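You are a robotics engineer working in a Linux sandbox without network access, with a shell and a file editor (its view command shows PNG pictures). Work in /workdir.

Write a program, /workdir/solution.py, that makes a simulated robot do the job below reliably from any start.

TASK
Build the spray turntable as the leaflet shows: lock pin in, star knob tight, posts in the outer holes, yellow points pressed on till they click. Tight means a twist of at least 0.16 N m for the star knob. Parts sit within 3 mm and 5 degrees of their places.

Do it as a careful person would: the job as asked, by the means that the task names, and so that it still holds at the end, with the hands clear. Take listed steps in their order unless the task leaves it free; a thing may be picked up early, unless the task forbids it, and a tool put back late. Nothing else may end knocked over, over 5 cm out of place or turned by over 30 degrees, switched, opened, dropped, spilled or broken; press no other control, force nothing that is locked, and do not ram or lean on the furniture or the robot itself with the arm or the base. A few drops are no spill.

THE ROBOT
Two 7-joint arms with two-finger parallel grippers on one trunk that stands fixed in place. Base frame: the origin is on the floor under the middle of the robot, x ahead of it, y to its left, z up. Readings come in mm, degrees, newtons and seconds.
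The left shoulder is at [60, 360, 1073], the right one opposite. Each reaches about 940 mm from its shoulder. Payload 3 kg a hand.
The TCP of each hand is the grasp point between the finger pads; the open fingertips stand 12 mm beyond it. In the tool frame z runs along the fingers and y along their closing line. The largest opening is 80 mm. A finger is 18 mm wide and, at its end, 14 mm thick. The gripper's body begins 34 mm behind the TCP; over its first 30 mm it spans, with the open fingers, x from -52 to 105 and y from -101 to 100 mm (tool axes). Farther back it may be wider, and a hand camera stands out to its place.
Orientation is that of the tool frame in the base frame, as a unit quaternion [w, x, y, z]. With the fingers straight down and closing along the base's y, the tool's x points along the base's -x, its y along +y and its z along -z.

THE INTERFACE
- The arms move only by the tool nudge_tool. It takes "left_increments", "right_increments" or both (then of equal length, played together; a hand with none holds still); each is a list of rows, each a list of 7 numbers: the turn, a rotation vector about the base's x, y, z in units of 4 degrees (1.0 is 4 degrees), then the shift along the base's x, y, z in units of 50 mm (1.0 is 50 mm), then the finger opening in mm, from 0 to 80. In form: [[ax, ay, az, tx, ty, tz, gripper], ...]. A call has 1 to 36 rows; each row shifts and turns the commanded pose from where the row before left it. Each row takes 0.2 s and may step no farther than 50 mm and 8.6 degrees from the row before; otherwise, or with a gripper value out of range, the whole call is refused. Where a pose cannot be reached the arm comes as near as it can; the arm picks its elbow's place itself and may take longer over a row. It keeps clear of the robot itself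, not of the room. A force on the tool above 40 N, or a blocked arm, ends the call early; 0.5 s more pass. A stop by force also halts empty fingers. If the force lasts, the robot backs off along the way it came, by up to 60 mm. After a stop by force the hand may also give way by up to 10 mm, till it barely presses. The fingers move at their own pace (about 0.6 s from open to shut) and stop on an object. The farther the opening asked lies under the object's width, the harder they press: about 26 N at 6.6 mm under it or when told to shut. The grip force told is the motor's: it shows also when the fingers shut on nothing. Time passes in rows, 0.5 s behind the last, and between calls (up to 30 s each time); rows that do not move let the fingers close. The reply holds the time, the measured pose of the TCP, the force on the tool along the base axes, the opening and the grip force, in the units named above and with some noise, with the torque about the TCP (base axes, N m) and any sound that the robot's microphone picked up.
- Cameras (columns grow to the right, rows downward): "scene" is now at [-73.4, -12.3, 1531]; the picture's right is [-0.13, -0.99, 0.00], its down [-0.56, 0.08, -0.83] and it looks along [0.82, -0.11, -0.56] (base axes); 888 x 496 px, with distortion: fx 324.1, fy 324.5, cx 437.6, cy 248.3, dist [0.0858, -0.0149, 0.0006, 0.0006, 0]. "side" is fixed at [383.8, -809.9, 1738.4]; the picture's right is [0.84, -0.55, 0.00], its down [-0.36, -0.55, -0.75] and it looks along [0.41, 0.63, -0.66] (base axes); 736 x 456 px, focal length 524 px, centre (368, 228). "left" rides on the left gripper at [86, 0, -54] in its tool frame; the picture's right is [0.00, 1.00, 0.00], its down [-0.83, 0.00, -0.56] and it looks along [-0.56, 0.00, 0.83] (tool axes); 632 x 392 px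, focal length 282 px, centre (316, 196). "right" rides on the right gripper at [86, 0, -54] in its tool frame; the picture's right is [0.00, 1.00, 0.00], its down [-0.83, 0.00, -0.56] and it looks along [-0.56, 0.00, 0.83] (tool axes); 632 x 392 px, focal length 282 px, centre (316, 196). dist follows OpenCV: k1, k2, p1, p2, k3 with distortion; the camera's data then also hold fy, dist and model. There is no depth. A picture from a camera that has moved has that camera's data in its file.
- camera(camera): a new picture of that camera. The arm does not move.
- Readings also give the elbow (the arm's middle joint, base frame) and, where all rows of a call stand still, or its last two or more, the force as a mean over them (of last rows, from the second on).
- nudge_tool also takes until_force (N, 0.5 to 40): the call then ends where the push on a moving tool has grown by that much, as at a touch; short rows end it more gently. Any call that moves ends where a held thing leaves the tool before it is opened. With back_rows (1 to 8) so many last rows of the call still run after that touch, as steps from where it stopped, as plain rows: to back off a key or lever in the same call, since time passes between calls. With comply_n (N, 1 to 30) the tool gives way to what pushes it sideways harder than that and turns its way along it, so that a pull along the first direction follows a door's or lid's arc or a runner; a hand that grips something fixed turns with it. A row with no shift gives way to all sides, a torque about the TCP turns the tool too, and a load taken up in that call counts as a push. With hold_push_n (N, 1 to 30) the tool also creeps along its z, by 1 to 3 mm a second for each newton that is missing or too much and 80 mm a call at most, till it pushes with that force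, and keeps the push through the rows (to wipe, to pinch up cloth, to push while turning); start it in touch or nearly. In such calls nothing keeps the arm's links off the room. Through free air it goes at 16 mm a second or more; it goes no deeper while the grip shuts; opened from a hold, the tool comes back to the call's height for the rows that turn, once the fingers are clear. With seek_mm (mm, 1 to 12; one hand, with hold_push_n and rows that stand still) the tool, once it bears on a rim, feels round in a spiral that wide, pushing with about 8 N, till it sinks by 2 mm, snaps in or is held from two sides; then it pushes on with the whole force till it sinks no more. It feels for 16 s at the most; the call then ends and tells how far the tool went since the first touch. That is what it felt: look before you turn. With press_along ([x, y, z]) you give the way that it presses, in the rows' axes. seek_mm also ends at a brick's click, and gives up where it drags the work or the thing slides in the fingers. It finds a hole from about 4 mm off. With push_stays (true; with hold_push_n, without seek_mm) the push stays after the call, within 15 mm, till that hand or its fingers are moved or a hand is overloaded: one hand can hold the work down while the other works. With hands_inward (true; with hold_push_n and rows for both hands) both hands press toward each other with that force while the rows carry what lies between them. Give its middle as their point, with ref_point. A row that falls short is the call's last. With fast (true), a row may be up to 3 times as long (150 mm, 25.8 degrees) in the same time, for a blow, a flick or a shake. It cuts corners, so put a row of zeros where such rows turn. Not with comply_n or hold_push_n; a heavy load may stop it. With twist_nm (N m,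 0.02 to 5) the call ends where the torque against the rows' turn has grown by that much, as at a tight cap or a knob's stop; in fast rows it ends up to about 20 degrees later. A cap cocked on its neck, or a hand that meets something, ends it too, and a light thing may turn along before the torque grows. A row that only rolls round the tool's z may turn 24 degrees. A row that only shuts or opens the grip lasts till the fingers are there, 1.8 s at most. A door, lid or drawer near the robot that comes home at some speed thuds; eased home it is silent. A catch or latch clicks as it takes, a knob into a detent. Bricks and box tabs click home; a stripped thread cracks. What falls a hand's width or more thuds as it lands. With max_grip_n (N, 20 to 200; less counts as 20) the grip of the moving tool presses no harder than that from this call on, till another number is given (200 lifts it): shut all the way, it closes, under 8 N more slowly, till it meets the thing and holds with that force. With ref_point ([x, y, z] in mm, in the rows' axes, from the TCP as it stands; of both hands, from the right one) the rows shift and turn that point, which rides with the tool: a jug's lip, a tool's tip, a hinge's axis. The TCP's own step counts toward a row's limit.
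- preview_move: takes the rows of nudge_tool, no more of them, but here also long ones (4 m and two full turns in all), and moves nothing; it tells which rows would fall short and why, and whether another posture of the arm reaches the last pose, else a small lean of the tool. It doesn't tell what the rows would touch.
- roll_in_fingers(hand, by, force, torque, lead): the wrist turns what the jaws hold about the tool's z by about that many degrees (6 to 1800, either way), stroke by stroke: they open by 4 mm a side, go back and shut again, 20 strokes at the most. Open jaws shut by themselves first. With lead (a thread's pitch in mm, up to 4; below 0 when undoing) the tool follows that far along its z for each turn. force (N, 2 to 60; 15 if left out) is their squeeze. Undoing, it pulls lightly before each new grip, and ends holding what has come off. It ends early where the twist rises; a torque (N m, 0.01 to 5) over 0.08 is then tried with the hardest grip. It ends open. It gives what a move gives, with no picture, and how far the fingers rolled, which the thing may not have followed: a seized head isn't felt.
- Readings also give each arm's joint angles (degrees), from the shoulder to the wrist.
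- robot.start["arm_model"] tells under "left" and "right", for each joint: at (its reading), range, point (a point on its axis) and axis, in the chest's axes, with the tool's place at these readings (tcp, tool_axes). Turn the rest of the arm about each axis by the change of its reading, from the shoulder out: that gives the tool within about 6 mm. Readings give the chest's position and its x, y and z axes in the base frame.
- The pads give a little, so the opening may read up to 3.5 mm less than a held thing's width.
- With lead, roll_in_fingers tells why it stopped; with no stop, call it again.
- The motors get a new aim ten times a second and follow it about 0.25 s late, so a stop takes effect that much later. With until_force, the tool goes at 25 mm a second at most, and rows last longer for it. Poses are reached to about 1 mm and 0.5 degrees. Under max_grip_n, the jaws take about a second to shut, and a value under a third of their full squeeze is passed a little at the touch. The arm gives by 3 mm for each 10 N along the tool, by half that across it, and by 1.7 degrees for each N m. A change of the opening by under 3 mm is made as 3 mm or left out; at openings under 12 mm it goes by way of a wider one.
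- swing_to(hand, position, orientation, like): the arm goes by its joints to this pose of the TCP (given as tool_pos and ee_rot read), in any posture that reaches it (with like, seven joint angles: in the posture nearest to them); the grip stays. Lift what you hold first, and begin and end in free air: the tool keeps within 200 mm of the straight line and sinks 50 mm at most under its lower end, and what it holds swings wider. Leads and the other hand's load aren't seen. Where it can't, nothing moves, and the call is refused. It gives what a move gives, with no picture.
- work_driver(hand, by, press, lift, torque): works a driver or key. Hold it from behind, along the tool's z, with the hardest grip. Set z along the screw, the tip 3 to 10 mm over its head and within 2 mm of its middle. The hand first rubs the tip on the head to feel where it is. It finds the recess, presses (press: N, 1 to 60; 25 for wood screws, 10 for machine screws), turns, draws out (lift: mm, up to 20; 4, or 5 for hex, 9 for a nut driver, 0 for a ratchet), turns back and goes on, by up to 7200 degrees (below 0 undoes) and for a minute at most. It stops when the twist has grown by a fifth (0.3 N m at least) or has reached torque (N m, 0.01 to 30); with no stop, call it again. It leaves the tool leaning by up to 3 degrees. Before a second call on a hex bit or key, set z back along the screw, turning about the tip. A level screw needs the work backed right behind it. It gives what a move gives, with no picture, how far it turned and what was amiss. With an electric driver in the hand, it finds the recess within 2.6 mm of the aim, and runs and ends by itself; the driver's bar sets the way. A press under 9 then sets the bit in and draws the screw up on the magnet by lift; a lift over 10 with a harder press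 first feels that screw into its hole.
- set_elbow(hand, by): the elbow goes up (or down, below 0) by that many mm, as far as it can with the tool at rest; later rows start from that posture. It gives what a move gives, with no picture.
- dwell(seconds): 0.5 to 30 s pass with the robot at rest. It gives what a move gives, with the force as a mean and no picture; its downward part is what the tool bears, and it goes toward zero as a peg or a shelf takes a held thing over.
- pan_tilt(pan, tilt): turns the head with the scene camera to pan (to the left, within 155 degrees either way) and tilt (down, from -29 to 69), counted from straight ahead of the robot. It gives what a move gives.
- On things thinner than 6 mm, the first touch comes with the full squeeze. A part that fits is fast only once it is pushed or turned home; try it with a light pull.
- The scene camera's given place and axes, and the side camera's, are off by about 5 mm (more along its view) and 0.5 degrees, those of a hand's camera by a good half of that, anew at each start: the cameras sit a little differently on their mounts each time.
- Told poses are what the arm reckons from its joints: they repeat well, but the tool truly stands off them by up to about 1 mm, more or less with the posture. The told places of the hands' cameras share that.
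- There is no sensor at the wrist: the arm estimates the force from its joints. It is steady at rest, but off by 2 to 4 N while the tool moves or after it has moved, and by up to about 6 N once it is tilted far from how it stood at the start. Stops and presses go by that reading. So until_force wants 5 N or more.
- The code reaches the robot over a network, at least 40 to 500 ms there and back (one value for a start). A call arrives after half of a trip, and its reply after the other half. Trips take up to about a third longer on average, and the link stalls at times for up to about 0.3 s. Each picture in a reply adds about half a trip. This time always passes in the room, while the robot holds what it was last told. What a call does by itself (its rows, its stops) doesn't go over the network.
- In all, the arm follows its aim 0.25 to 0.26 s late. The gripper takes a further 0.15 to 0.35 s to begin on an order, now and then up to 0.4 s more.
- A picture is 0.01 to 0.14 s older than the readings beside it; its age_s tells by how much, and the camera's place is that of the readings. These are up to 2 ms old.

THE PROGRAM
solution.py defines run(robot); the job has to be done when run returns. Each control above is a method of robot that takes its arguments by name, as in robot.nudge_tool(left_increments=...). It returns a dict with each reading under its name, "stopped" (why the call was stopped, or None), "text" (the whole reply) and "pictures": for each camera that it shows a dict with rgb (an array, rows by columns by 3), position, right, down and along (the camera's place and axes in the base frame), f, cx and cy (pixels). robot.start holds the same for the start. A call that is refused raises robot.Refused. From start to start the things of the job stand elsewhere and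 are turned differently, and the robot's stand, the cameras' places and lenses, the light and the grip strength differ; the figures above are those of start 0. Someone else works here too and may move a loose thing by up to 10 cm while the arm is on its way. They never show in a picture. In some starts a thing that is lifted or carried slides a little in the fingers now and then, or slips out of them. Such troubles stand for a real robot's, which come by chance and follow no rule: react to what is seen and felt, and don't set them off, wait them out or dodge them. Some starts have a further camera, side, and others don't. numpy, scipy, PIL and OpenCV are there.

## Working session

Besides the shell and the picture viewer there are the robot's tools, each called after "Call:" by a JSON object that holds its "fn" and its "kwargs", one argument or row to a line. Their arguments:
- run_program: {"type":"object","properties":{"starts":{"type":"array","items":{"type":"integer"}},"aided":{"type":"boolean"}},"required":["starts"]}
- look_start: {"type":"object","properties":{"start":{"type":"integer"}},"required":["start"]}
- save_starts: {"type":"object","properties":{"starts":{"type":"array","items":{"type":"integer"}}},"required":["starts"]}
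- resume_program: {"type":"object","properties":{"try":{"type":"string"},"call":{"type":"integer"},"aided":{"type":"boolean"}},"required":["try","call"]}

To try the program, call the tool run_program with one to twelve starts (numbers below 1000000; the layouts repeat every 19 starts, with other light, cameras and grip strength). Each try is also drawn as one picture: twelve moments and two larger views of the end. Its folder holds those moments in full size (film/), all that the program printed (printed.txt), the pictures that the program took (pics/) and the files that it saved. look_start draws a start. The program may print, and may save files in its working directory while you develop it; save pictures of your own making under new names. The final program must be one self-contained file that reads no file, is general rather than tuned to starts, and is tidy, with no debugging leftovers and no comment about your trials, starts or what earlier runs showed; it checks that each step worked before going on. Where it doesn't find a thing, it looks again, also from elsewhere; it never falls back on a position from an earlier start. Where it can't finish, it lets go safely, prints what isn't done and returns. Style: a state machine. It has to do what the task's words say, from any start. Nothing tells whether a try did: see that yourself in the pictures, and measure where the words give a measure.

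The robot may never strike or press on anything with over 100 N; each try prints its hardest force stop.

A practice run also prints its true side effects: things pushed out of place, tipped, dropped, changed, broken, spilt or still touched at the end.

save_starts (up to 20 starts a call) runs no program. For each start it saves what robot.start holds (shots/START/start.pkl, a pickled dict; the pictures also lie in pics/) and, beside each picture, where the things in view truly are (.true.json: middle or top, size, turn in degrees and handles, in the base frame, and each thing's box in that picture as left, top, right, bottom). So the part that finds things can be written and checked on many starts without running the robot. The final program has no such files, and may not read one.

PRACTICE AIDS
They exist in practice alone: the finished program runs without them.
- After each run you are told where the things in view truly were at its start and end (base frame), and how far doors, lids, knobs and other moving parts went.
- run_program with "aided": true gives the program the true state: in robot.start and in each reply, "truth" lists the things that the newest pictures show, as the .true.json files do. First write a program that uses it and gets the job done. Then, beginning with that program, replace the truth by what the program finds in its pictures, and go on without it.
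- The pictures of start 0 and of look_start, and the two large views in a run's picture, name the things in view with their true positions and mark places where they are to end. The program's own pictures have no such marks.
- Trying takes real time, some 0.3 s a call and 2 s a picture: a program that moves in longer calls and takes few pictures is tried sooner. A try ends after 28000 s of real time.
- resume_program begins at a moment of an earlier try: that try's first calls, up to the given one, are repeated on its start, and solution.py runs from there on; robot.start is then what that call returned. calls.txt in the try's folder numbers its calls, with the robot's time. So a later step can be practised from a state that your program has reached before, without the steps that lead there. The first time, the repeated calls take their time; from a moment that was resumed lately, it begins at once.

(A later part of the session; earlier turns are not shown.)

```bash
cd /workdir && cat src/60_arm* src/55_plan*
```

```text
# ----------------------------------------------------------------------------
# An arm
# ----------------------------------------------------------------------------

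class Trouble(Exception):
    """Something did not work; the text says what was seen or felt."""


def between(start, end, step, degrees=8.0):
    """The poses after start on the straight way to end."""
    length, angle = np.linalg.norm(end[:3, 3] - start[:3, 3]), np.linalg.norm(rotation_between(start, end))
    count = math.ceil(max(length / step, angle / degrees, 1e-6))
    return [blend(start, end, (i + 1) / count) for i in range(count)]


class Arm:
    def __init__(self, robot, name):
        self.robot, self.name, self.readings = robot, name, robot.start
        self.reach = Reach(robot.start["arm_model"][name], np.array(robot.start["chest position"], float))
        self.aim = self.tool
        self.opening = min(80.0, self.width)
        self.mount = None
        self.load = 0.0  # the width of what is held
        self.sounds = ""  # what was heard since the fingers last shut

    def reading(self, key):
        return np.array(self.readings[f"{self.name}_{key}"], float)

    @property
    def tool(self):
        pose = shift(*self.reading("tool_pos"))
        pose[:3, :3] = Rotation.from_quat(np.roll(self.reading("ee_rot"), -1)).as_matrix()
        return pose

    @property
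    def width(self):
        return float(self.reading("width"))

    def play(self, poses, still=0, **options):
        """Runs through the poses; returns why it stopped early, or None. Unasked stops are trouble."""
        poses = [self.aim, *poses]
        poses += poses[-1:] * still
        for first in range(0, len(poses) - 1, 36):
            some = poses[first:first + 37]
            rows = [np.r_[rotation_between(a, b) / 4, (b - a)[:3, 3] / 50, self.opening].tolist()
                    for a, b in zip(some, some[1:])]
            self.readings = self.robot.nudge_tool(**{f"{self.name}_increments": rows}, **options)
            stop = self.readings["stopped"]
            self.sounds += "".join(line for line in self.readings["text"].splitlines() if line.startswith("heard"))
            self.aim = self.tool if stop or "hold_push_n" in options else some[-1]
            if self.load and (self.width < self.load - 6 or "left the tool" in (stop or "")):
                self.load = 0.0
                raise Trouble("the part has left the fingers")
            if stop and not options:
                raise Trouble(stop)
            if stop:
                return stop
        return None

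    def glide(self, pose, step=15.0, still=0, **options):
        return self.play(between(self.aim, pose, step), still, **options)

    def settle(self, pose, tolerance=0.35):
        """Goes to a pose and takes out what the arm lags behind it."""
        self.glide(pose, still=1)
        for _ in range(4):
            miss, angle = pose[:3, 3] - self.tool[:3, 3], rotation_between(self.tool, pose)
            if np.linalg.norm(miss * (1, 1, 0.6)) < tolerance and np.linalg.norm(angle) < 0.6:
                return
            if np.linalg.norm(miss) > 20 or np.linalg.norm(angle) > 7:
                break
            self.aim = blend(pose, self.tool, 0.6 if np.linalg.norm(miss) < 3 else 1.0)
            self.play([pose], still=1)
        if np.linalg.norm(pose[:3, 3] - self.tool[:3, 3]) > 2:
            self.aim = self.tool
            raise Trouble(f"the {self.name} arm did not reach its pose")

    def travel(self, room, end, opening=None, cargo=np.zeros((0, 3))):
        """Rises, and crosses to the lowest clear pose at or above the end."""
        openings = {round(self.width / 4) * 4, round((opening or self.width) / 4) * 4}
        points = np.vstack([hand_points(width, 8, 10) for width in openings] + [cargo])
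        way = route(room, self.reach, self.aim, end, points)
        self.glide(way[0], 12.0)
        self.opening = self.opening if opening is None else opening
        way = list(way[:-1:2]) + [way[-1]]
        self.play([pose for a, b in zip(way, way[1:]) for pose in between(a, b, 36.0, 8.4)], still=1)
        if np.linalg.norm((self.tool - self.aim)[:3, 3]) > 4:
            self.settle(way[-1], 2.0)

    def is_wound_up(self):
        return np.abs(self.reading("joint angles")[[0, 2, 4]]).max() > 115

    def unwind(self):
        """Takes the middle posture for the pose that the tool has; this needs free air."""
        self.readings = self.robot.swing_to(hand=self.name, position=self.reading("tool_pos").tolist(),
                                            orientation=self.reading("ee_rot").tolist(), like=[0, 0, 0, 90, 0, 90, 0])
        self.aim = self.tool

    def open(self, opening):
        self.opening, self.load = min(80.0, opening), 0.0
        self.play([], still=3)

    def shut(self, expected, leeway=0.0):
        """Grips; it is trouble if the fingers stop far from the expected width."""
        self.opening, self.sounds = 0.0, ""
        self.play([], still=4)
        if not expected - 4 - leeway < self.width < expected + 2.5 + leeway:
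            raise Trouble(f"the fingers stopped at {self.width:.1f} mm, not at {expected:.0f}")
        self.load = self.width

    def look(self):
        view = View(self.robot.camera(camera=self.name)["pictures"][self.name], self.mount)
        view.tool = view.told @ inverse(CAMERA)
        view.blind.add(fingers_shape(self.width - 1, tips=10), inverse(view.pose) @ view.tool, edges=False)
        return view
# ----------------------------------------------------------------------------
# Choosing a grasp that suits both where a part lies and where it has to go
# ----------------------------------------------------------------------------

OPEN_BY, LET_GO_BY = 14, 8
LOOK_FROM = 45.0
STROKE = 60


@dataclass(eq=False)
class Grip:
    """The tool's pose in the part's frame, the width between the fingers, and what it lacks in firmness."""
    pose: np.ndarray
    width: float
    cost: float = 0.0


@dataclass
class Move:
    """The part goes from source to goal: the seat of a step or, with no step, a spot on the board."""
    cost: float
    arm: "Arm" = None
    grip: Grip = None
    source: np.ndarray = None
    goal: np.ndarray = None
    step: Step = None


@dataclass
class Station:
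    """For each arm and grip, what it costs to have the part at a place, and which of its like poses it then has."""
    costs: np.ndarray
    poses: np.ndarray
    step: Step = None


@functools.lru_cache(maxsize=None)
def grips_of(kind):
    grips = []
    for hold in kind.holds:
        hand = hand_points(hold.width + LET_GO_BY, 0.5, 3)
        line, length = np.linspace(*hold.line, 60), math.dist(*hold.line)
        for tilt, back in itertools.product(hold.tilts, (0, 3, 5.5, 8)):
            pose = hold.frame @ turn(y=tilt) @ DOWN @ shift(z=-back)
            x, _, z = carry(inverse(pose), line).T
            firm, slight = (np.mean((np.abs(x) < 8) & (-5 < z) & (z < tip)) * length for tip in (6.6, 10.5))
            if slight > 1 and not kind.shape.contains(carry(pose, hand)).any():
                weakness = 1 - min(1, firm / min(8, 0.9 * length))
                grips.append(Grip(pose, hold.width, hold.cost + back / 4 + abs(tilt) / 100 + 9 * weakness ** 2))
    return grips


def crowding(room, tools, width, spare):
    """What it costs to have the hand at these poses, opened by spare more than a width; infinite if it has no room."""
    costs = 8 * tools[:, 2, 1] ** 2
    checks = [(finger_points(width, 0.5), np.inf), (hand_points(width + LET_GO_BY, 0.5, 2.5), np.inf),
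              (hand_points(width + spare, 1.5, 5), 1.5), (hand_points(width + spare, 3, 10), 0.5)]
    for points, penalty in checks:
        fitting = np.flatnonzero(np.isfinite(costs))
        costs[fitting[room.lift(tools[fitting], points) > 0]] += penalty
    return costs


def free_places(room, kind, rests):
    """Poses in which a part could lie on bare spots of the board, to either side of the base."""
    reach = np.abs(kind.shape.corners() - kind.middle)[:, 1:].max() + 25
    skin = kind.shape.skin(6, 6)
    yaws = (90,) if kind is ROLLER else range(0, 360, 45)  # a roller must not roll to the table's edge
    for side in (1, -1):
        spots = [shift(x, y * side) for x in range(-100, 121, 20) for y in range(160, 401, 20)]
        spots = room.bench @ np.array(sorted(spots, key=lambda spot: gap(spot, shift(-20, 230 * side))))
        bare = spots[room.over(spots[:, :3, 3], reach) > -1]
        bare = list(bare[:1]) + [spot for spot in bare if gap(spot, bare[0]) > 90][:1]
        for spot, rest in itertools.product(bare, rests):
            for yaw in (0,) if abs(rest[2, 2]) > 0.99 and kind.is_round else yaws:
                place = spot @ turn(z=yaw) @ shift(*-carry(rest, kind.middle)[:2]) @ rest
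                if room.lift(raised(place, 10), skin, 4.5)[0] < 0.5:
                    yield place


class Planner:
    """Plans for one part, which is left out of the room. Poses of the tool near those that were tried cost more."""
    DETOUR, OUT_OF_TURN = 8.0, 3.0

    def __init__(self, arms, room, kind, grips=None, tried=()):
        self.arms, self.room, self.kind, self.tried = arms, room, kind, tried
        self.grips = grips or grips_of(kind)
        self.frames = np.array([grip.pose for grip in self.grips])
        self.widths = np.array([grip.width for grip in self.grips])
        self.own = np.array([[grip.cost for grip in self.grips]] * len(arms))

    def station(self, place, budget, spare=OPEN_BY, rise=LOOK_FROM, drops=(0,), strokes=(0,)):
        """The hand has to be able to rise from the place, to let go by one of the drops above it, and to turn."""
        spins, budget = np.array(self.kind.spins), np.minimum(budget, OUT_OF_REACH) + 0 * self.own
        poses, drops = np.concatenate([raised(place, drop) @ spins for drop in drops]), np.repeat(drops, len(spins))
        _, slope, down = np.einsum("pi,gij->jgp", poses[:, 2, :3], self.frames[:, :3, :3])
        g, p = np.nonzero((down < -0.2) & (np.abs(slope) < 0.4) & (budget.max(0) > 0)[:, None])
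        worst = np.zeros((len(self.arms), len(g)))
        for stroke in strokes:
            tools = poses[p] @ turn(z=stroke) @ self.frames[g]
            risen = tools + (rise - drops[p])[:, None, None] * (shift(z=1) - SAME)
            costs = np.array([np.maximum(arm.reach.strain(tools, self.room), arm.reach.strain(risen, self.room, 713))
                              for arm in self.arms]) + 2 * drops[p] / max(self.kind.drop, 1)
            for tool in self.tried:
                misses = np.abs(tools - tool)
                costs += 3 * ((misses[:, :3, :3].max((1, 2)) < 0.4) & (misses[:, :3, 3].max(1) < 4))
            for width in set(self.widths):
                some = (np.maximum(costs, worst) < budget[:, g]).any(0) & (self.widths[g] == width)
                costs[:, some] += crowding(self.room, tools[some], width, spare)
            worst = np.maximum(worst, costs)
        table = np.full((*self.own.shape, len(poses)), np.inf)
        table[:, g, p] = np.where(worst < budget[:, g], worst, np.inf)
        return Station(table.min(2), poses[table.argmin(2)])

    def seat(self, step, budget, place=None, extra=0.0):
        kind = self.kind
        station = self.station(step.place if place is None else place, budget - extra, LET_GO_BY, kind.lead + 15,
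                               np.linspace(0, kind.drop, 7 if kind.drop else 1),
                               (0, -STROKE / 2, -STROKE) if kind is KNOB else (0,))
        return Station(station.costs + extra, station.poses, step)

    def cheapest(self, source, ends):
        costs = np.array([self.own + source.costs + end.costs for end in ends])
        end, *best = np.unravel_index(costs.argmin(), costs.shape)
        if np.isinf(costs.min()):
            return Move(np.inf)
        return Move(costs.min(), self.arms[best[0]], self.grips[best[1]], source.poses[tuple(best)],
                    ends[end].poses[tuple(best)], ends[end].step)

    def to_seat(self, pose, steps, limit):
        """The first move of the cheapest way to one of the seats, by up to three stops on the board."""
        def seats(budget):
            return [self.seat(step, budget, extra=self.OUT_OF_TURN * i) for i, step in enumerate(steps)]

        source = self.station(pose, limit - self.own)
        direct = self.cheapest(source, seats(limit - self.own - source.costs))
        left = min(limit, direct.cost) - self.DETOUR - (self.own + source.costs).min()
        if left < 2:
            return direct
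        rests = [rest for lean, rest in zip(self.kind.leans, self.kind.rests)
                 if lean == self.kind.leans[0] or 60 < lean < min(lean_of(pose) + 5, 110)]
        stops = [self.station(place, left - self.own) for place in free_places(self.room, self.kind, rests)]
        last = ends = seats(left - self.own)
        for _ in range(3):
            onward = self.own + np.min([end.costs for end in ends], axis=0)
            ends = last + [Station(at.costs + self.DETOUR + (at.costs + onward).min(), at.poses) for at in stops]
        best = min(direct, self.cheapest(source, ends), key=lambda move: move.cost)
        return best if best.cost < limit else Move(np.inf)

    def drag(self, pose):
        """A way to draw a hemmed-in part into the open under the shut fingers: the arm and the tool's two ends."""
        room, kind = self.room, self.kind
        skin = carry(pose, kind.shape.skin(0, 2))
        top = skin[skin[:, 2] > skin[:, 2].max() - 0.8].mean(0)
        crowd = cv2.GaussianBlur(np.minimum(room.heights, 60), (0, 0), 16)
        hand, options = hand_points(0, 1.5, 5), []
        for angle in range(0, 360, 30):
            way = [shift(*toward(angle) * length) for length in (0, 10, 20, 30, 40)]
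            blocked = np.maximum(room.lift(way[1:], skin[::7]) - 2, 0).sum() / 4
            end = (carry(inverse(room.bench) @ way[-1], top)[:2] - room.CORNER) / room.CELL
            cost = blocked + crowd[tuple(np.clip(end, 0, np.array(room.COUNT) - 1).astype(int))] / 2
            options.append((cost + 30 * (1 - on_board(carry(inverse(room.bench) @ way[-1], top))), way))
        leans = [(0, 0)] + [lean * toward(a) for lean in (20, 40) for a in range(0, 360, 45)]
        tools = np.array([leaning(yaw, lean) for yaw in range(0, 360, 30) for lean in leans])
        tips = (tools[:, :3, :3] @ hand_points(0, 0, 0).T)
        lowest = tips[:, 2] < tips[:, 2].min(1, keepdims=True) + 0.5
        tools[:, :3, 3] = top - (tips * lowest[:, None]).sum(2) / lowest.sum(1, keepdims=True)
        best = (OUT_OF_REACH, None, None, None)
        for (cost, way), arm in itertools.product(sorted(options, key=lambda option: option[0])[:4], self.arms):
            costs = cost + np.max([arm.reach.strain(step @ tools, room) for step in way[::4]], axis=0)
            for i in np.argsort(costs):
                if costs[i] < best[0] and room.lift(np.array(way) @ tools[i], hand).max() < 0:
                    best = (costs[i], arm, tools[i], way[-1] @ tools[i])
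        return best[1:]
```

```bash
cd /workdir && cat src/10_geometry.py src/30_kit.py src/35_hand.py
```

```text
import functools
import itertools
import math
from dataclasses import dataclass, field

import cv2
import numpy as np
from scipy.spatial.transform import Rotation

# ----------------------------------------------------------------------------
# Poses (4 x 4, mm and degrees)
# ----------------------------------------------------------------------------

UP = np.array([0.0, 0.0, 1.0])


def unit(v):
    v = np.asarray(v, float)
    return v / (np.linalg.norm(v, axis=-1, keepdims=True) + 1e-12)


def wrap(angle, period=360.0):
    return (angle + period / 2) % period - period / 2


def heading(v):
    return math.degrees(math.atan2(v[1], v[0]))


def toward(angle):
    return np.array([math.cos(math.radians(angle)), math.sin(math.radians(angle)), 0.0])


def shift(x=0.0, y=0.0, z=0.0):
    pose = np.eye(4)
    pose[:3, 3] = x, y, z
    return pose


def turn(x=0.0, y=0.0, z=0.0):
    """The turn by a rotation vector."""
    pose = np.eye(4)
    pose[:3, :3] = cv2.Rodrigues(np.radians([float(x), float(y), float(z)]))[0]
    return pose


def twist(v):
    """A shift (v[:3]) with a turn (v[3:])."""
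    pose = turn(*v[3:6])
    pose[:3, 3] = v[:3]
    return pose


def inverse(pose):
    out = np.eye(4)
    out[:3, :3] = pose[:3, :3].T
    out[:3, 3] = -pose[:3, :3].T @ pose[:3, 3]
    return out


def carry(pose, points):
    return np.asarray(points, float) @ pose[:3, :3].T + pose[:3, 3]


def rotation_between(a, b):
    """The rotation vector, in the outer frame, that turns pose a into pose b."""
    return np.degrees(Rotation.from_matrix(b[:3, :3] @ a[:3, :3].T).as_rotvec())


def yaw_of(pose):
    return heading(pose[:3, 0])


def lean_of(pose):
    return math.degrees(math.acos(np.clip(pose[2, 2], -1, 1)))


def gap(a, b):
    """The level distance of two poses."""
    return float(np.linalg.norm(a[:2, 3] - b[:2, 3]))


def raised(pose, by):
    return shift(z=by) @ pose


def nudged(pose, x, y, z, yaw):
    """A pose shifted, and turned about the upright through its origin."""
    out = turn(z=yaw) @ pose
    out[:3, 3] = pose[:3, 3] + (x, y, z)
    return out


def grid(x=(0,), y=(0,), z=(0,), rx=(0,), ry=(0,), rz=(0,)):
    """All twists with these values."""
    return list(itertools.product(x, y, z, rx, ry, rz))


def blend(a, b, t):
    pose = turn(*(t * rotation_between(a, b))) @ a
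    pose[:3, 3] = (1 - t) * a[:3, 3] + t * b[:3, 3]
    return pose


# ----------------------------------------------------------------------------
# The kit. The base's frame lies on the board under the spindle, with the red
# socket at 225 degrees; the parts' frames have z along their holes or axles.
# ----------------------------------------------------------------------------

DOWN = turn(y=180)
SAME = np.eye(4)
SOCKET = turn(z=225) @ shift(73)
BASE_RADIUS, BASE_TOP = 95.0, 16.0
THREAD_PITCH, THREAD_START, KNOB_HOME = 1.25, 94.0, 86.0


def base_shape():
    shape = Shape().round([(95, 4), (95, 14.2), (94.4, BASE_TOP)], rings=(2,))
    side = [(11, 16), (11, 40.7), (5.2, 40.7), (3.3, 38), (3.3, 29.5)]
    cheek = side + [(-y, z) for y, z in side[::-1]]
    for angle, xs in itertools.product(range(0, 360, 90), ((50.5, 55.5), (68.5, 73.5))):
        at = turn(z=angle)
        for x in xs:
            shape.loop([(x, y, z) for y, z in cheek], at)
        for y, z in cheek:
            shape.line((xs[0], y, z), (xs[1], y, z), at)
        shape.box(xs, (-11, 11), (16, 29.5), at, False)
        shape.box(xs, (4, 11), (16, 40.7), at, False).box(xs, (-11, -4), (16, 40.7), at, False)
    shape.round([(6, 16), (6, 80)], rings=(0,)).round([(4, 80), (4, 96), (3.2, 97.4)], rings=(2,))
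    shape.round([(9, 16), (9, 40.3)], rings=(0, 1), at=SOCKET).ring(4.2, 40.5, SOCKET)
    return shape.loop([(60.7, -23.2, 16.2), (75, -23.2, 16.2), (75, 23.2, 16.2), (60.7, 23.2, 16.2)], turn(z=135))


def platter_shape():
    shape = Shape().round([(80, 0), (80, 8)], rings=(0, 1)).box((-26, 26), (-26, 26), (8, 18)).ring(11.4, 18)
    for x, y in itertools.product(((13, 26), (-26, -13)), ((10.5, 26), (-26, -10.5))):
        shape.box(x, y, (18, 35.7))
    for at in (turn(z=45), turn(z=225)):
        notch = [(80, -4.4, 8), (67.6, -4.4, 8), (67.6, 4.4, 8), (80, 4.4, 8)]
        for a, b in zip(notch, notch[1:]):
            shape.line(a, b, at)
    return shape


def bar_shape(length, width, holes, notch, web):
    """An arm of the cross; between its halves only the web (from z, to z) is left."""
    shape, half = Shape(), width / 2
    for at in (SAME, turn(z=180)):
        shape.box((notch, length / 2), (-half, half), (0, 18), at, False)
        cut = [(0, web[0]), (notch, web[0]), (notch, 0)] if web[0] else [(0, 0)]
        top = [(notch, 18), (notch, web[1]), (0, web[1])] if web[1] < 18 else [(0, 18)]
        side = cut + [(length / 2, 0), (length / 2, 18)] + top
        for y, (a, b) in itertools.product((-half, half), zip(side, side[1:])):
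            shape.line((a[0], y, a[1]), (b[0], y, b[1]), at)
        for x, z in side[1:-1]:
            shape.line((x, -half, z), (x, half, z), at)
        for x in holes:
            shape.ring(4.2, 18, at @ shift(x)).ring(4.2, 0, at @ shift(x))
    return shape.box((-notch, notch), (-half, half), web, edges=False).ring(6.3, web[1]).ring(6.3, web[0])


def knob_shape():
    shape = Shape().round([(10, 0), (10.8, 1), (11, 14.5)], rings=(1,))
    rim = [toward(a) * (18 + 1.7 * math.cos(math.radians(6 * a))) for a in range(0, 360, 6)]
    for z in (14.5, 26.55):
        shape.loop([p + UP * z for p in rim])
    for angle in (0, 60, 120):
        lobes = [(19.5, -2), (19.5, 2), (14, 7.7), (-14, 7.7), (-19.5, 2), (-19.5, -2), (-14, -7.7), (14, -7.7)]
        shape.prism(lobes, (14.5, 26.55), turn(z=angle))
    return shape


def block(half, height):
    return Shape().box((-half, half), (-half, half), (0, height))


def turns(step):
    return [turn(z=a) for a in range(0, 360, step)]


def both_ways(spins, middle):
    return spins + [spin @ shift(z=middle) @ turn(y=180) @ shift(z=-middle) for spin in spins]


@dataclass
class Hold:
    """A tool may point down the frame's z, tilted about its y, and close along that y on a line of the part."""
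    cost: float
    frame: np.ndarray
    width: float
    line: tuple
    tilts: range = range(-140, 141, 10)


def by_the_sides(width, waist, costs, yaw=0):
    """Holds at several heights, each with its cost, on the waist that reaches from one z to another."""
    return [Hold(cost, shift(z=z) @ turn(z=yaw), width, (waist[0] * UP, waist[1] * UP)) for z, cost in costs.items()]


def by_the_ends(low, high, radius, tilts=range(1)):
    middle = (low + high) / 2
    return [Hold(3, shift(z=middle) @ turn(x=90), high - low, ((0, -radius, middle), (0, radius, middle)), tilts)]


def along_bar(width):
    return [Hold(x / 20 + z / 6 - 4.4, shift(x, 0, z), width, ((x, 0, 0), (x, 0, 18)), range(-40, 41, 10))
            for x in (42, 55, 70) for z in (14, 17)]


@dataclass(eq=False)
class Kind:
    """A sort of part.

    spins turn the part into itself; doubts hardly change its outline. It can lie at its leans.
    lead is the way from its first touch to its seat; the hand may stop by slack short of that
    seat, or let it go by drop above it; one that catches does so within that slack. It is handed
    out on a stand, raised.
    """
    name: str
    shape: Shape
    colour: str
    width: float
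    holds: list
    spins: list
    leans: tuple
    lead: float
    slack: float = 2.5
    drop: float = 0.0
    catches: bool = False
    stand: Shape = None
    raised: float = 0.0
    doubts: list = field(default_factory=grid)

    def __post_init__(self):
        poses = [turn(x=lean) for lean in self.leans]
        self.rests = [raised(pose, -carry(pose, self.shape.corners())[:, 2].min()) for pose in poses]
        self.middle = (self.shape.corners().min(0) + self.shape.corners().max(0)) / 2
        self.size = np.linalg.norm(self.shape.corners() - self.middle, axis=1).max()
        self.is_round = len(self.spins) > 12


def alike(kind, a, b, distance, degrees):
    """Whether two poses of a part differ by no more than this, apart from turns into itself."""
    cosine = max(np.trace(a[:3, :3].T @ b[:3, :3] @ spin[:3, :3]) - 1 for spin in kind.spins) / 2
    near = np.linalg.norm(carry(a, kind.middle) - carry(b, kind.middle)) <= distance
    return near and cosine >= math.cos(math.radians(degrees))


BASE = Kind("base", base_shape(), "blue", 0, [], [SAME], (0,), lead=0)
ROLLER = Kind(
    "roller", Shape().round([(13.2, -6), (14, -5.2), (14, 5.2), (13.2, 6)], rings=(1, 2))
    .round([(2.2, -15), (2.85, -14.4), (2.85, 14.4), (2.2, 15)], rings=(0, 3)),
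    "white", 28, [Hold(0, turn(y=90), 28, (-5.2 * UP, 5.2 * UP), range(-80, 81, 10))] + by_the_ends(-15, 15, 2),
    both_ways(turns(10), 0), (90, 39.3), lead=23, slack=3, drop=9)
BUSHING = Kind(
    "bushing", Shape().round([(10.3, 0), (10.8, 0.5), (10.8, 39.5), (10.3, 40)], rings=(1, 2))
    .ring(6.1, 40).ring(6.1, 0),
    "bronze", 22, by_the_sides(22, (0.5, 39.5), {40: 0, 35: 0.3, 28: 1, 20: 1.5}) + by_the_ends(0, 40, 10),
    both_ways(turns(15), 20), (0, 90), lead=81, drop=25)
PLATTER = Kind(
    "platter", platter_shape(), "steel", 52,
    [hold for yaw in (0, 90) for hold in by_the_sides(52, (8, 35.7), {22: 0, 25: 0.3}, yaw)],
    turns(180), (0,), lead=51, catches=True, doubts=grid(rz=range(0, 180, 6)))
PIN = Kind(
    "lock pin", Shape().round([(2.2, 0), (3.85, 4), (3.85, 29.8)], rings=(0,))
    .round([(8.9, 29.8), (8.9, 44.2), (7.05, 46)], rings=(0, 2)),
    "red", 18, by_the_sides(18, (30, 44.2), {43: 0, 38: 0.3, 33: 1}),
    turns(15), (100, 90, 180), lead=30, stand=block(14, 31), raised=1)
LONG_ARM = Kind(
    "long arm", bar_shape(300, 24, (95, 132), 10.5, (0, 9)), "beech", 24, along_bar(24),
    turns(180), (0, 90, 180), lead=33, drop=12, doubts=grid(x=range(-140, 141, 7)))
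SHORT_ARM = Kind(
    "short arm", bar_shape(220, 20, (60, 94), 12.5, (9, 18)), "walnut", 20, along_bar(20),
    turns(180), (0, 90, 180), lead=33, drop=12, doubts=grid(x=range(-49, 50, 7)))
WASHER = Kind(
    "washer", Shape().round([(14.5, 0), (14.7, 0.2), (14.7, 3.8), (14.5, 4)], rings=(1, 2)).ring(4.2, 4).ring(4.2, 0),
    "steel", 30, by_the_sides(30, (0.4, 3.6), {7: 0, 9.7: 1.5}),
    both_ways(turns(15), 2), (0,), lead=15, drop=9, stand=block(8, 7), raised=7)
KNOB = Kind(
    "star knob", knob_shape(), "black", 36,
    by_the_sides(36, (14, 26.8), {23: 0, 20: 0.3, 15: 2}) + by_the_sides(40, (14, 26.8), {20: 6}, 90)
    + [hold for yaw in (0, 30) for hold in by_the_sides(22, (0, 14), {3: 3}, yaw)]
    + by_the_ends(0, 26.8, 9, range(0, 60, 15)),
    turns(60), (0, 62, 90, 180, 105), lead=4, slack=2, doubts=grid(rz=range(0, 60, 15)))
POST = Kind(
    "post", Shape().round([(2.7, 0), (3.9, 2), (3.9, 14)])
    .round([(10, 14.4), (10, 34.4), (8.5, 35.8)], rings=(0, 1))
    .round([(3.9, 35.8), (3.9, 41.5), (2.8, 44)], rings=(2,)),
    "black", 20, by_the_sides(20, (14.2, 34.4), {29: 0, 32: 0.5, 25: 0.3, 21: 0.6}) + by_the_ends(0, 44, 2.5),
    turns(15), (90,), lead=14, slack=1.8, stand=block(14, 15), raised=1)
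CONE = Kind(
    "point", Shape().round([(12, 0), (12, 12.8), (0.9, 34)], rings=(0,)),
    "yellow", 24, by_the_sides(24, (0, 12.8), {13: 0, 10: 0.2, 6: 0.6}) + by_the_ends(0, 34, 1),
    turns(15), (0, 90, 117.6), lead=8, slack=3)
CHOCKS = block(14, 1.5)
KINDS = (PLATTER, ROLLER, KNOB, POST, CONE, PIN, BUSHING, WASHER, LONG_ARM, SHORT_ARM)


@dataclass(eq=False)
class Part:
    """A thing on the bench; once it is mounted, its pose is counted from its host."""
    kind: Kind
    local: np.ndarray
    host: "Part" = None

    @property
    def pose(self):
        return self.local if self.host is None else self.host.pose @ self.local

    @property
    def middle(self):
        return carry(self.pose, self.kind.middle)


@dataclass(eq=False)
class Step:
    """A picture of the leaflet: a part goes to its seat on the part of an earlier step."""
    name: str
    kind: Kind
    host: "Step"
    seat: np.ndarray
    part: Part = None
    tries: int = 0
    begun: bool = False  # a part has been brought over the seat
    threaded: bool = False  # the knob has been felt to follow its thread
    secured: bool = False  # the knob is tight, or the point has clicked

    @property
    def place(self):
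        return self.host.part.pose @ self.seat

    @property
    def home(self):
        """Where the part ends up on its host; for the knob that is at the end of the thread."""
        return shift(z=KNOB_HOME) if self.kind is KNOB else self.seat

    @property
    def final(self):
        return self.host.part.pose @ self.home

    def holds(self, pose, height):
        """Whether a part in this pose sits in its seat, by no more than the height above it."""
        offset = carry(pose, self.kind.middle) - carry(self.final, self.kind.middle)
        upright = lean_of(pose) < 8 if self.kind is KNOB else alike(self.kind, pose, self.final, 99, 9)
        return upright and np.linalg.norm(offset[:2]) < 3.5 and -3 < offset[2] < height


def leaflet_steps(base):
    foot = Step("base", BASE, None, SAME, base)
    platter = Step("platter on the bushing", PLATTER, foot, shift(z=46))
    long_arm = Step("long arm in the hub", LONG_ARM, platter, shift(z=18) @ turn(z=90))
    short_arm = Step("short arm in the hub", SHORT_ARM, platter, shift(z=18))
    holes = [(short_arm, 94), (long_arm, 132), (long_arm, -132), (short_arm, -94)]
    posts = [Step(f"post {i + 1} in its outer hole", POST, arm, shift(x, 0, 4)) for i, (arm, x) in enumerate(holes)]
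    forks = [turn(z=angle) @ shift(62, 0, 32) @ turn(y=90) for angle in (0, 90, 270, 180)]
    return [
        *(Step(f"roller {i + 1} in its fork", ROLLER, foot, seat) for i, seat in enumerate(forks)),
        Step("bushing on the spindle", BUSHING, foot, shift(z=BASE_TOP)),
        platter,
        Step("lock pin in", PIN, foot, SOCKET @ shift(z=24)),
        long_arm,
        short_arm,
        Step("washer on the spindle", WASHER, foot, shift(z=82)),
        Step("star knob tight", KNOB, foot, shift(z=THREAD_START)),
        *posts,
        *(Step(f"point {i + 1} clicked on", CONE, post, shift(z=36)) for i, post in enumerate(posts)),
    ]
# ----------------------------------------------------------------------------
# The hand, in the tool's frame
# ----------------------------------------------------------------------------

CAMERA = shift(86, 0, -54.5) @ turn(y=-34.25) @ turn(z=90)
SIDEWAYS = np.array([[0.0, 0, 1, 0], [1, 0, 0, 0], [0, 1, 0, 0], [0, 0, 0, 1]])


def fingers_shape(opening, tips=8.85):
    """The fingers, with the edges that the hand's camera sees of them."""
    shape = Shape()
    for side in (SAME, turn(z=180)):
        at = side @ shift(y=opening / 2) @ SIDEWAYS
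        shape.prism([(0, -6.3), (15.5, -6.3), (14.2, tips), (0, tips)], (-9, 9), at)
        shape.prism([(13, -18), (25, -20), (15.5, -6.3), (8, -6.3)], (-9, 9), at)
        shape.prism([(10, -34), (26, -34), (25, -18), (10, -18)], (-10, 10), at)
    edges = [((9, 1.5, 8.85), (9, 14.2, 8.85)), ((9, 9.2, 8.85), (9, 9.3, -5.3)), ((9, 14.2, 7.8), (9, 14.3, -5.3)),
             ((-8.4, 1.5, -6.3), (-8.4, 8, -6.3)), ((-8.4, 8, -6.3), (9, 8.1, -6.3)),
             ((9, 15.5, -6.3), (9, 24.5, -20)), ((-8.4, 8, -7.3), (-8.4, 12.5, -16))]
    for side, ends in itertools.product((1, -1), edges):
        shape.line(*[(x, side * (opening / 2 + y), z) for x, y, z in ends])
    return shape


def body_shape():
    shape = Shape().prism([(-31, -100), (31, -100), (20, -34), (-20, -34)], (-101, 101), turn(x=90))
    shape.box((-52, -30), (-16, 16), (-82, -44), edges=False).box((77, 109), (-14, 14), (-82, -50), edges=False)
    shape.box((25, 78), (-8, 8), (-100, -65), edges=False)
    return shape.round([(52, -250), (48, -100)])


@functools.lru_cache(maxsize=None)
def finger_points(opening, margin):
    return fingers_shape(opening, tips=12).skin(margin, 4)


@functools.lru_cache(maxsize=None)
def hand_points(opening, finger_margin, body_margin):
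    fingers = finger_points(opening, finger_margin)
    fine, coarse = body_shape().skin(body_margin, 4.5), body_shape().skin(body_margin, 10)
    return np.vstack([fingers, fine[fine[:, 2] > -46], coarse[coarse[:, 2] <= -46]]).astype(np.float32)
```

```bash
cd /workdir && cat src/40_vision.py src/45_finding.py src/50_room.py
```

```text
# ----------------------------------------------------------------------------
# Pictures, and fitting shapes to their edges
# ----------------------------------------------------------------------------

def camera_pose(picture):
    pose = shift(*picture["position"])
    u, _, vt = np.linalg.svd(np.column_stack([picture["right"], picture["down"], picture["along"]]))
    pose[:3, :3] = u @ vt
    return pose


class View:
    """A picture with its camera; mount is the camera's true pose in its told one."""

    def __init__(self, picture, mount=None):
        rgb = np.ascontiguousarray(picture["rgb"][:, :, :3]).astype(np.float32)
        self.focal = np.array([picture["f"], picture.get("fy", picture["f"])])
        self.centre = np.array([picture["cx"], picture["cy"]]) - 0.5
        if picture.get("dist") is not None:
            lens = np.diag([*self.focal, 1.0])
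            lens[:2, 2] = self.centre
            rgb = cv2.undistort(rgb, lens, np.array(picture["dist"], float))
        self.rgb = rgb
        self.tones = cv2.GaussianBlur(np.sqrt(rgb + 8), (0, 0), 0.6)
        self.size = np.array(rgb.shape[1::-1])
        self.told = camera_pose(picture)
        self.pose = self.told if mount is None else self.told @ mount
        self.blind = Shape()

    def pixels(self, in_camera):
        return self.centre + self.focal * in_camera[..., :2] / np.maximum(in_camera[..., 2:], 1.0)

    def project(self, points):
        return self.pixels(carry(inverse(self.pose), points))

    def inside(self, pixels, border=4):
        return np.all((pixels > border) & (pixels < self.size - 1 - border), axis=-1)

    def on_level(self, pixels, z):
        pixels = np.asarray(pixels, float)
        flat = (pixels - self.centre) / self.focal
        rays = np.concatenate([flat, np.ones_like(flat[..., :1])], -1) @ self.pose[:3, :3].T
        return self.pose[:3, 3] + rays * (z - self.pose[2, 3]) / np.minimum(rays[..., 2:], -1e-3)

    def silhouette(self, shape, pose):
        mask = np.zeros(self.size[::-1], np.uint8)
        for _, _, corners in shape.solids:
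            seen = carry(inverse(self.pose) @ pose, corners)
            if seen[:, 2].max() > 5:
                pixels = np.clip(self.pixels(seen), -5000, 5000)
                cv2.fillConvexPoly(mask, cv2.convexHull(np.int32(pixels * 8)), 1, shift=3)
        return mask > 0

    def edge_strength(self, pixels, normals, reach):
        """The colour gradient across each edge point, in half pixels out to the reach."""
        steps = np.arange(-reach - 1, reach + 1.01, 0.5)
        across = pixels[:, None] + steps[:, None] * normals[:, None]
        along = normals[:, None, ::-1] * (1, -1)
        profile = sum(sample(self.tones, across + k * along) for k in (-0.8, 0, 0.8)) / 3
        slope = profile[:, 2:] - profile[:, :-2]
        grey = slope.mean(2, keepdims=True)
        return steps[1:-1], np.sqrt(grey[..., 0] ** 2 + 2.0 * ((slope - grey) ** 2).sum(2))


def sample(image, pixels):
    return cv2.remap(image, pixels.astype(np.float32), None, cv2.INTER_LINEAR, borderMode=cv2.BORDER_REPLICATE)


def visible_edges(view, shape, in_camera, screens=(), limit=700):
    """Edge points of a shape, their pixels and normals; screens are (shape, pose in the camera)."""
    eye = inverse(in_camera)[:3, 3]
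    points, tangents = shape.outline(eye)
    seen = carry(in_camera, points)
    pixels = view.pixels(seen)
    along = view.pixels(seen + 0.1 * tangents @ in_camera[:3, :3].T) - pixels
    length = np.linalg.norm(along, axis=1) * seen[:, 2] / (0.1 * view.focal[0])
    keep = np.flatnonzero(view.inside(pixels) & (seen[:, 2] > 20) & (length > 0.3))
    keep = keep[::max(1, len(keep) // (2 * limit))]
    keep = keep[~shape.hides(eye, points[keep])]
    keep = keep[~view.blind.hides(np.zeros(3), seen[keep], 0.0)]
    for screen, pose in screens:
        back = inverse(pose)
        keep = keep[~screen.hides(back[:3, 3], carry(back, seen[keep]), -0.1)]
    return points[keep], pixels[keep], unit(along[keep, ::-1] * (1, -1))


def nearest_edges(view, pixels, normals, reach):
    """How far each edge point has to go to meet an edge, and how clear that edge is (0 to 1)."""
    steps, strength = view.edge_strength(pixels, normals, reach)
    left, middle, right = strength[:, :-2], strength[:, 1:-1], strength[:, 2:]
    peaks = np.where((middle >= left) & (middle > right), middle, 0)
    best = (peaks / (peaks + 1.0) * np.exp(-(steps[1:-1] / reach) ** 2)).argmax(1)
    rows = np.arange(len(best))
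    a, b, c = left[rows, best], middle[rows, best], right[rows, best]
    offset = steps[1:-1][best] + np.clip(0.25 * (c - a) / (2 * b - a - c + 1e-6), -0.25, 0.25)
    peak = peaks[rows, best]
    return offset, peak ** 2 / (peak ** 2 + 0.2 ** 2)


def fit(sights, start, spread, reaches=(6, 4, 3, 2, 2, 2)):
    """Fits values, known to lie about spread from start, to the edges in pictures.

    A sight is (view, shape, place, screens); place(values) is the shape's pose in the camera.
    Returns the values, the share of edge points that found an edge (in the direction where
    it is least), and that share weighted by their number.
    """
    start, spread = np.array(start, float), np.array(spread, float)
    values, share = start.copy(), 0.0
    for reach in reaches:
        misses, slopes, clear, across = [], [], [], []
        for view, shape, place, screens in sights:
            points, pixels, normals = visible_edges(view, shape, place(values), screens)
            if len(points) < 8:
                continue
            offset, weight = nearest_edges(view, pixels, normals, reach)
            moved = [view.pixels(carry(place(values + 0.01 * e), points)) for e in np.eye(len(values))]
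            slopes.append(np.column_stack([((m - pixels) * normals).sum(1) / 0.01 for m in moved]))
            misses.append(offset)
            clear.append(weight)
            across.append(normals)
        if not misses:
            return values, 0.0, 0.0
        misses, slopes, clear = np.concatenate(misses), np.vstack(slopes), np.concatenate(clear)
        step = np.zeros(len(values))
        for scale in reach * np.array([1.0, 0.6, 0.4, 0.3]):
            weight = clear / (1 + ((misses - slopes @ step) / scale) ** 2) ** 2
            normal = slopes.T @ (slopes * weight[:, None]) + np.diag(spread ** -2)
            step = np.linalg.solve(normal, slopes.T @ (weight * misses) - (values - start) / spread ** 2)
        values = values + step
        met, across = clear * np.exp(-((misses - slopes @ step) / 0.9) ** 2), np.vstack(across)
        shares = np.linalg.solve(across.T @ across + 0.5 * np.eye(2), (across.T * met) @ across)
        share = float(np.linalg.eigvals(shares).real.min())
    return values, share, share * math.sqrt(len(clear))


# ----------------------------------------------------------------------------
# Finding things
# ----------------------------------------------------------------------------

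# Bounds on log brightness, log red/green and log blue/green, counted from the board's.
COLOURS = {
    "white": ((0.2, 9), (-0.3, -0.07), (0.1, 0.32)),
    "steel": ((-0.45, 9), (-0.25, -0.04), (0.08, 0.3)),
    "black": ((-9, -0.3), (-0.2, 0.03), (0.06, 0.32)),
    "bronze": ((-9, 9), (0.2, 9), (-9, -0.2)),
    "red": ((-9, 9), (0.42, 9), (-0.1, 9)),
    "yellow": ((-9, 9), (-0.15, 0.17), (-9, -0.42)),
    "beech": ((0.27, 9), (-0.11, 0.07), (-0.1, 0.1)),
    "walnut": ((-9, 9), (0.045, 0.36), (-0.33, 0.17)),
}
LOOK_ALIKE = {colour: group for group in (("white", "steel", "black"), ("bronze", "red", "yellow", "beech", "walnut"))
              for colour in group}
LEVEL = (3, 3, 0.01, 0.01, 0.01, 4)
FINE, WIDE = (3, 2, 2, 1.5), (8, 6, 4, 3, 2, 2)


def colours_of(view):
    logs = np.log(cv2.GaussianBlur(view.rgb, (0, 0), 0.8) + 6)
    return np.dstack([logs.mean(2), logs[..., 0] - logs[..., 1], logs[..., 2] - logs[..., 1]])


def merged(things, frame=SAME, edges=False):
    """One shape, in the frame, from (shape, pose) pairs."""
    whole = Shape()
    for shape, pose in things:
        whole.add(shape, inverse(frame) @ pose, edges)
    return whole


def refine(views, shape, pose, spread, around=(), frame=None, reaches=WIDE, starts=((0, 0, 0, 0, 0, 0),)):
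    """The pose fitted to the pictures and the share of its edges seen; spread and starts count in the frame.

    Of several pictures, each may have been taken a little askew.
    """
    corners = carry(pose, shape.corners())
    middle = (corners.min(0) + corners.max(0)) / 2
    frame = shift(*middle) if frame is None else frame
    local, screen = inverse(frame) @ pose, merged(around)
    askew = np.zeros(2 * len(views) if len(views) > 1 else 0)
    sights = []
    for i, view in enumerate(views):
        def place(v, to=inverse(view.pose) @ frame, own=slice(6 + 2 * i, 8 + 2 * i)):
            return turn(*v[own]) @ to @ twist(v[:6]) @ local

        near = screen.near_line(view.pose[:3, 3], middle, np.linalg.norm(corners - middle, axis=1).max() + 10)
        sights.append((view, shape, place, [(near, inverse(view.pose))]))
    starts, spread = [np.r_[start, askew] for start in starts], np.r_[spread, askew + 0.12]
    if len(starts) > 5:
        starts = sorted(starts, key=lambda start: -fit(sights, start, spread, reaches[:1])[2])[:3]
    values, share, _ = max((fit(sights, start, spread, reaches) for start in starts), key=lambda result: result[2])
    return frame @ twist(values[:6]) @ local, share * math.exp(-(np.abs(values[6:]).max(initial=0) / 0.6) ** 4)


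def base_guesses(view):
    """Poses of the base that blue discs with a red spot suggest."""
    _, red, blue = np.moveaxis(colours_of(view), 2, 0)
    eye = view.pose[:3, 3]
    for bound in (-0.1, 0.05, 0.2, 0.35):
        mask = cv2.morphologyEx(np.uint8(blue - red > bound), cv2.MORPH_OPEN, np.ones((3, 3)))
        for contour in cv2.findContours(mask, cv2.RETR_EXTERNAL, cv2.CHAIN_APPROX_SIMPLE)[0]:
            hull = cv2.convexHull(contour)
            if cv2.contourArea(contour) < 300:
                continue
            within = cv2.fillConvexPoly(np.zeros_like(mask), hull, 1) > 0
            redness = np.where(within, red - np.median(red[within]), 0)
            flat = view.on_level(np.argwhere(within)[:, ::-1], eye[2] - 1)
            radii = 2 * np.sqrt(np.linalg.eigvalsh(np.cov(flat[:, :2].T)))
            if redness.max() < 0.45 or radii[0] < 0.7 * radii[1]:
                continue
            middle = eye + (flat.mean(0) - eye) * BASE_RADIUS / radii[0]
            spot = np.argwhere(redness > 0.75 * redness.max()).mean(0)[::-1]
            socket = view.on_level(spot, middle[2] + 15) - middle
            if 40 < np.linalg.norm(socket[:2]) < 105 and 0 < middle[2] and np.linalg.norm(middle - eye) < 2000:
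                yield shift(*(middle - UP * BASE_TOP)) @ turn(z=heading(socket) - 225)


def spot_base(views):
    """The best pose of the base that any one of the pictures gives, or None."""
    fits = [refine([view], BASE.shape, guess, (20, 20, 20, 0.01, 0.01, 10), starts=grid(rz=(-8, 0, 8)))
            for view in views for guess in base_guesses(view)]
    pose, share = max(fits, key=lambda found: found[1], default=(None, 0))
    return pose if share > 0.38 else None


def calibrate(shots, base):
    """A hand camera's mount and the base's pose, from (view, opening) pairs that show the base and the fingers.

    The third result is the share of the base's edges in the picture that agrees least.
    """
    def in_hand(v):
        return inverse(CAMERA @ twist(v[:6]))

    fingers = [(view, fingers_shape(opening), in_hand, ()) for view, opening in shots]
    spread = [3, 3, 4, 0.01, 0.01, 0.01]
    rough = max((fit(fingers, start, spread, (10, 7, 4, 2)) for start in grid((-2.5, 2.5), (-2.5, 2.5), (-4, 4))),
                key=lambda result: result[1])[0]
    offsets = []
    for view, _ in shots:
        view.pose = view.told @ twist(rough)
        seen, _ = refine([view], BASE.shape, base, (9, 9, 9, 0.01, 0.01, 4), reaches=(12,) + WIDE,
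                         starts=grid((-12, 0, 12), (-12, 0, 12)))
        offsets.append([*(seen - base)[:3, 3], wrap(yaw_of(seen) - yaw_of(base))])
    base = nudged(base, *np.median(offsets, axis=0))
    sights = [(view, BASE.shape, lambda v, told=view.told: inverse(told @ twist(v[:6])) @ nudged(base, *v[6:]), ())
              for view, _ in shots]
    values = fit(sights + fingers, [*rough, 0, 0, 0, 0], [2, 2, 2, 0.5, 0.5, 0.5, 3, 3, 3, 2], (6, 4, 3) + FINE)[0]
    share = min(fit([sight], values, np.full(10, 0.1), (2, 2))[1] for sight in sights)
    return twist(values[:6]), nudged(base, *values[6:]), share
# ----------------------------------------------------------------------------
# Room to move: heights over the bench, the arms' reach, and ways between poses
# ----------------------------------------------------------------------------

BOARD_X, BOARD_Y = (-145, 215), (-430, 430)
LEAFLET = Shape().prism([(131, 0), (305, 0), (305, 314), (280, 314), (131, 60)], (-210, 210), turn(x=90))
OUT_OF_REACH = 50.0


class Room:
    """The height of the things on the bench, as a grid in the base's frame."""
    CELL = 1.5
    CORNER = np.array([-330.0, -660.0])
    COUNT = (500, 880)
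    TO_GRID = np.diag([1 / CELL, 1 / CELL, 1, 1]) @ shift(*-CORNER)

    def __init__(self, bench, things, fenced=True):
        self.bench = bench
        x, y = (self.CORNER[i] + self.CELL * np.arange(self.COUNT[i]) for i in (0, 1))
        self.cells = np.stack(np.broadcast_arrays(x[:, None], y, 0.0), -1)
        off_board = np.maximum(np.abs(y) - BOARD_Y[1] - 15, x[:, None] - BOARD_X[1] - 15)
        self.heights = np.where(off_board > 80, 160, np.maximum(0.4 * off_board, 0)).astype(np.float32)
        self.heights[(x < BOARD_X[0] - 30) | (not fenced)] = 0
        for shape, pose in things:
            for solid in Shape().add(shape, inverse(bench) @ pose, edges=False).solids:
                self._stack(*solid)
        self.grown = {0: self.heights}

    def _stack(self, normals, offsets, corners):
        low = np.maximum((corners.min(0)[:2] - self.CORNER) // self.CELL, 0).astype(int)
        high = np.maximum((corners.max(0)[:2] - self.CORNER) // self.CELL + 2, 0).astype(int)
        patch = np.s_[low[0]:high[0], low[1]:high[1]]
        feet = self.cells[patch]
        tops = spans(normals, offsets, feet.reshape(-1, 3), 2)[1]
        self.heights[patch] = np.fmax(self.heights[patch], tops.reshape(feet.shape[:2]))

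    def grown_by(self, margin):
        if margin not in self.grown:
            self.grown[margin] = cv2.dilate(self.heights, np.ones((2 * round(margin / self.CELL) + 1,) * 2))
        return self.grown[margin]

    def over(self, points, margin=0):
        """How far points of the robot's frame lie over the highest thing within the margin."""
        x, y, z = carry(self.TO_GRID @ inverse(self.bench), points).T
        i, j = (np.clip(np.round(v).astype(int), 0, count - 1) for v, count in zip((x, y), self.COUNT))
        return z - self.grown_by(margin)[i, j]

    def lift(self, poses, points, margin=0):
        """How far each pose has to rise for the points to be clear; below 0 where they are."""
        local = np.float32(self.TO_GRID @ inverse(self.bench) @ np.reshape(poses, (-1, 4, 4)))
        points, lifts = np.float32(np.c_[points, np.ones(len(points))].T), [np.zeros(0)]
        for first in range(0, len(local), 100):
            x, y, z = (local[first:first + 100, axis] @ points for axis in range(3))
            under = cv2.remap(self.grown_by(margin), y, x, cv2.INTER_NEAREST, borderMode=cv2.BORDER_REPLICATE)
            lifts.append((under - z).max(1))
        return np.concatenate(lifts)


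class Reach:
    """How hard it is for an arm to hold its tool at poses, from a model of its wrist."""
    TOOL_LENGTH, WRIST_OFFSET = 207.0, 88.0
    MOST_LEAN = 75

    def __init__(self, model, chest):
        self.shoulder = chest + model["point"][0]
        self.roll_range = model["range"][6]
        self.roll_sense = math.copysign(1, np.dot(model["axis"][6], model["tool_axes"][2]))

    def wrist(self, poses, room):
        """The last joint's angle, the place of the wrist, and how far that has to rise to be clear."""
        x, z = poses[:, :3, 0], poses[:, :3, 2]
        flange = poses[:, :3, 3] - self.TOOL_LENGTH * z
        back = self.shoulder - flange
        back = unit(back - z * (back * z).sum(1, keepdims=True))
        angle = self.roll_sense * np.degrees(np.arctan2((np.cross(back, x) * z).sum(1), (back * x).sum(1)))
        middle, place = np.mean(self.roll_range), flange + self.WRIST_OFFSET * back
        depth = 85 + 60 * np.abs(np.cross(back, z)[:, 2])
        return wrap(angle - middle) + middle, place, depth - room.over(place, 60)

    def strain(self, poses, room, farthest=708):
        poses = np.reshape(poses, (-1, 4, 4))
        roll, wrist, lift = self.wrist(poses, room)
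        stretch = np.linalg.norm(wrist - self.shoulder, axis=1)
        spare = np.minimum(roll - self.roll_range[0], self.roll_range[1] - roll)
        lean = np.degrees(np.arccos(np.clip(-poses[:, 2, 2], -1, 1)))
        beyond = np.max([stretch - farthest, 235 - stretch, 14 - spare, lean - self.MOST_LEAN, lift - 0.1], axis=0)
        cost = (np.maximum(stretch - 660, 0) / 30) ** 2 + (np.maximum(310 - stretch, 0) / 40) ** 2
        cost += (np.maximum(50 - spare, 0) / 30) ** 2 + (roll / 200) ** 2 + (lean / 20) ** 2 + lean / 40
        return cost + (beyond > 0) * (OUT_OF_REACH + beyond)


def leaning(yaw, lean):
    """The tool turned by yaw and then leant by a level rotation vector."""
    return turn(lean[0], lean[1]) @ turn(z=yaw) @ DOWN


def yaw_and_lean(tool):
    axis = np.cross(-UP, tool[:3, 2])
    lean = unit(axis) * math.degrees(math.atan2(np.linalg.norm(axis), -tool[2, 2]))
    return yaw_of(turn(*-lean) @ tool @ DOWN), lean


def route(room, reach, start, end, points):
    """Poses that lead from above start to above end, with the points clear of the room."""
    (yaw, lean), (end_yaw, end_lean) = yaw_and_lean(start), yaw_and_lean(end)
    a, b = start[:3, 3], end[:3, 3]
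    inward = unit((reach.shoulder - (a + b) / 2) * (1, 1, 0))
    short_way = wrap(end_yaw - yaw)
    options = []
    for swing, bow in itertools.product((short_way, short_way - math.copysign(360, short_way)), (0, 70, 150, -70)):
        length = max(np.linalg.norm(b - a) + 2 * abs(bow), 3 * abs(swing), 3 * np.linalg.norm(end_lean - lean))
        t = np.linspace(0, 1, int(length / 12) + 2)
        poses = np.array([leaning(yaw + s * swing, lean + s * (end_lean - lean)) for s in t])
        poses[:, :3, 3] = a + t[:, None] * (b - a) + np.sin(math.pi * t)[:, None] * bow * inward
        z = poses[:, 2, 3] + np.maximum(room.lift(poses, points, 4.5), reach.wrist(poses, room)[2]).clip(0)
        z = (z - 0.8 * length * np.abs(t - t[:, None])).max(1)
        poses[:, 2, 3] = np.minimum(np.maximum.accumulate(z), np.maximum.accumulate(z[::-1])[::-1])
        off_table = BOARD_X[0] + 50 - carry(inverse(room.bench), poses[:, :3, 3])[:, 0].min()
        cost = reach.strain(poses, room).max() + length / 200 + z.max() / 60 + max(off_table, 0) / 10
        options.append((cost, poses))
    return min(options, key=lambda option: option[0])[1]


def viewpoints(reach, room, target, yaw, distance):
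    """The easiest pose from which the hand's camera sees a point past the fingers, and its cost."""
    out = heading(target - reach.shoulder)
    poses, costs = [], []
    for swing, lean, farther in itertools.product((0, 25, -25, 50, -50), range(-20, 41, 10), (0, 40, 80)):
        tool = leaning(yaw + swing, lean * toward(out - 90))
        seen = carry(CAMERA, (distance + farther) * unit([0, -0.15, 1]))
        tool[:3, 3] = target - tool[:3, :3] @ seen
        poses.append(tool)
        costs.append(abs(swing) / 20 + farther / 40)
    costs = np.array(costs) + reach.strain(poses, room)
    low = np.array(poses)[:, 2, 3] < room.bench[2, 3] + 150
    costs += OUT_OF_REACH * (low | (room.lift(poses, hand_points(80, 20, 20)) > 0))
    return poses[costs.argmin()], costs.min()
```

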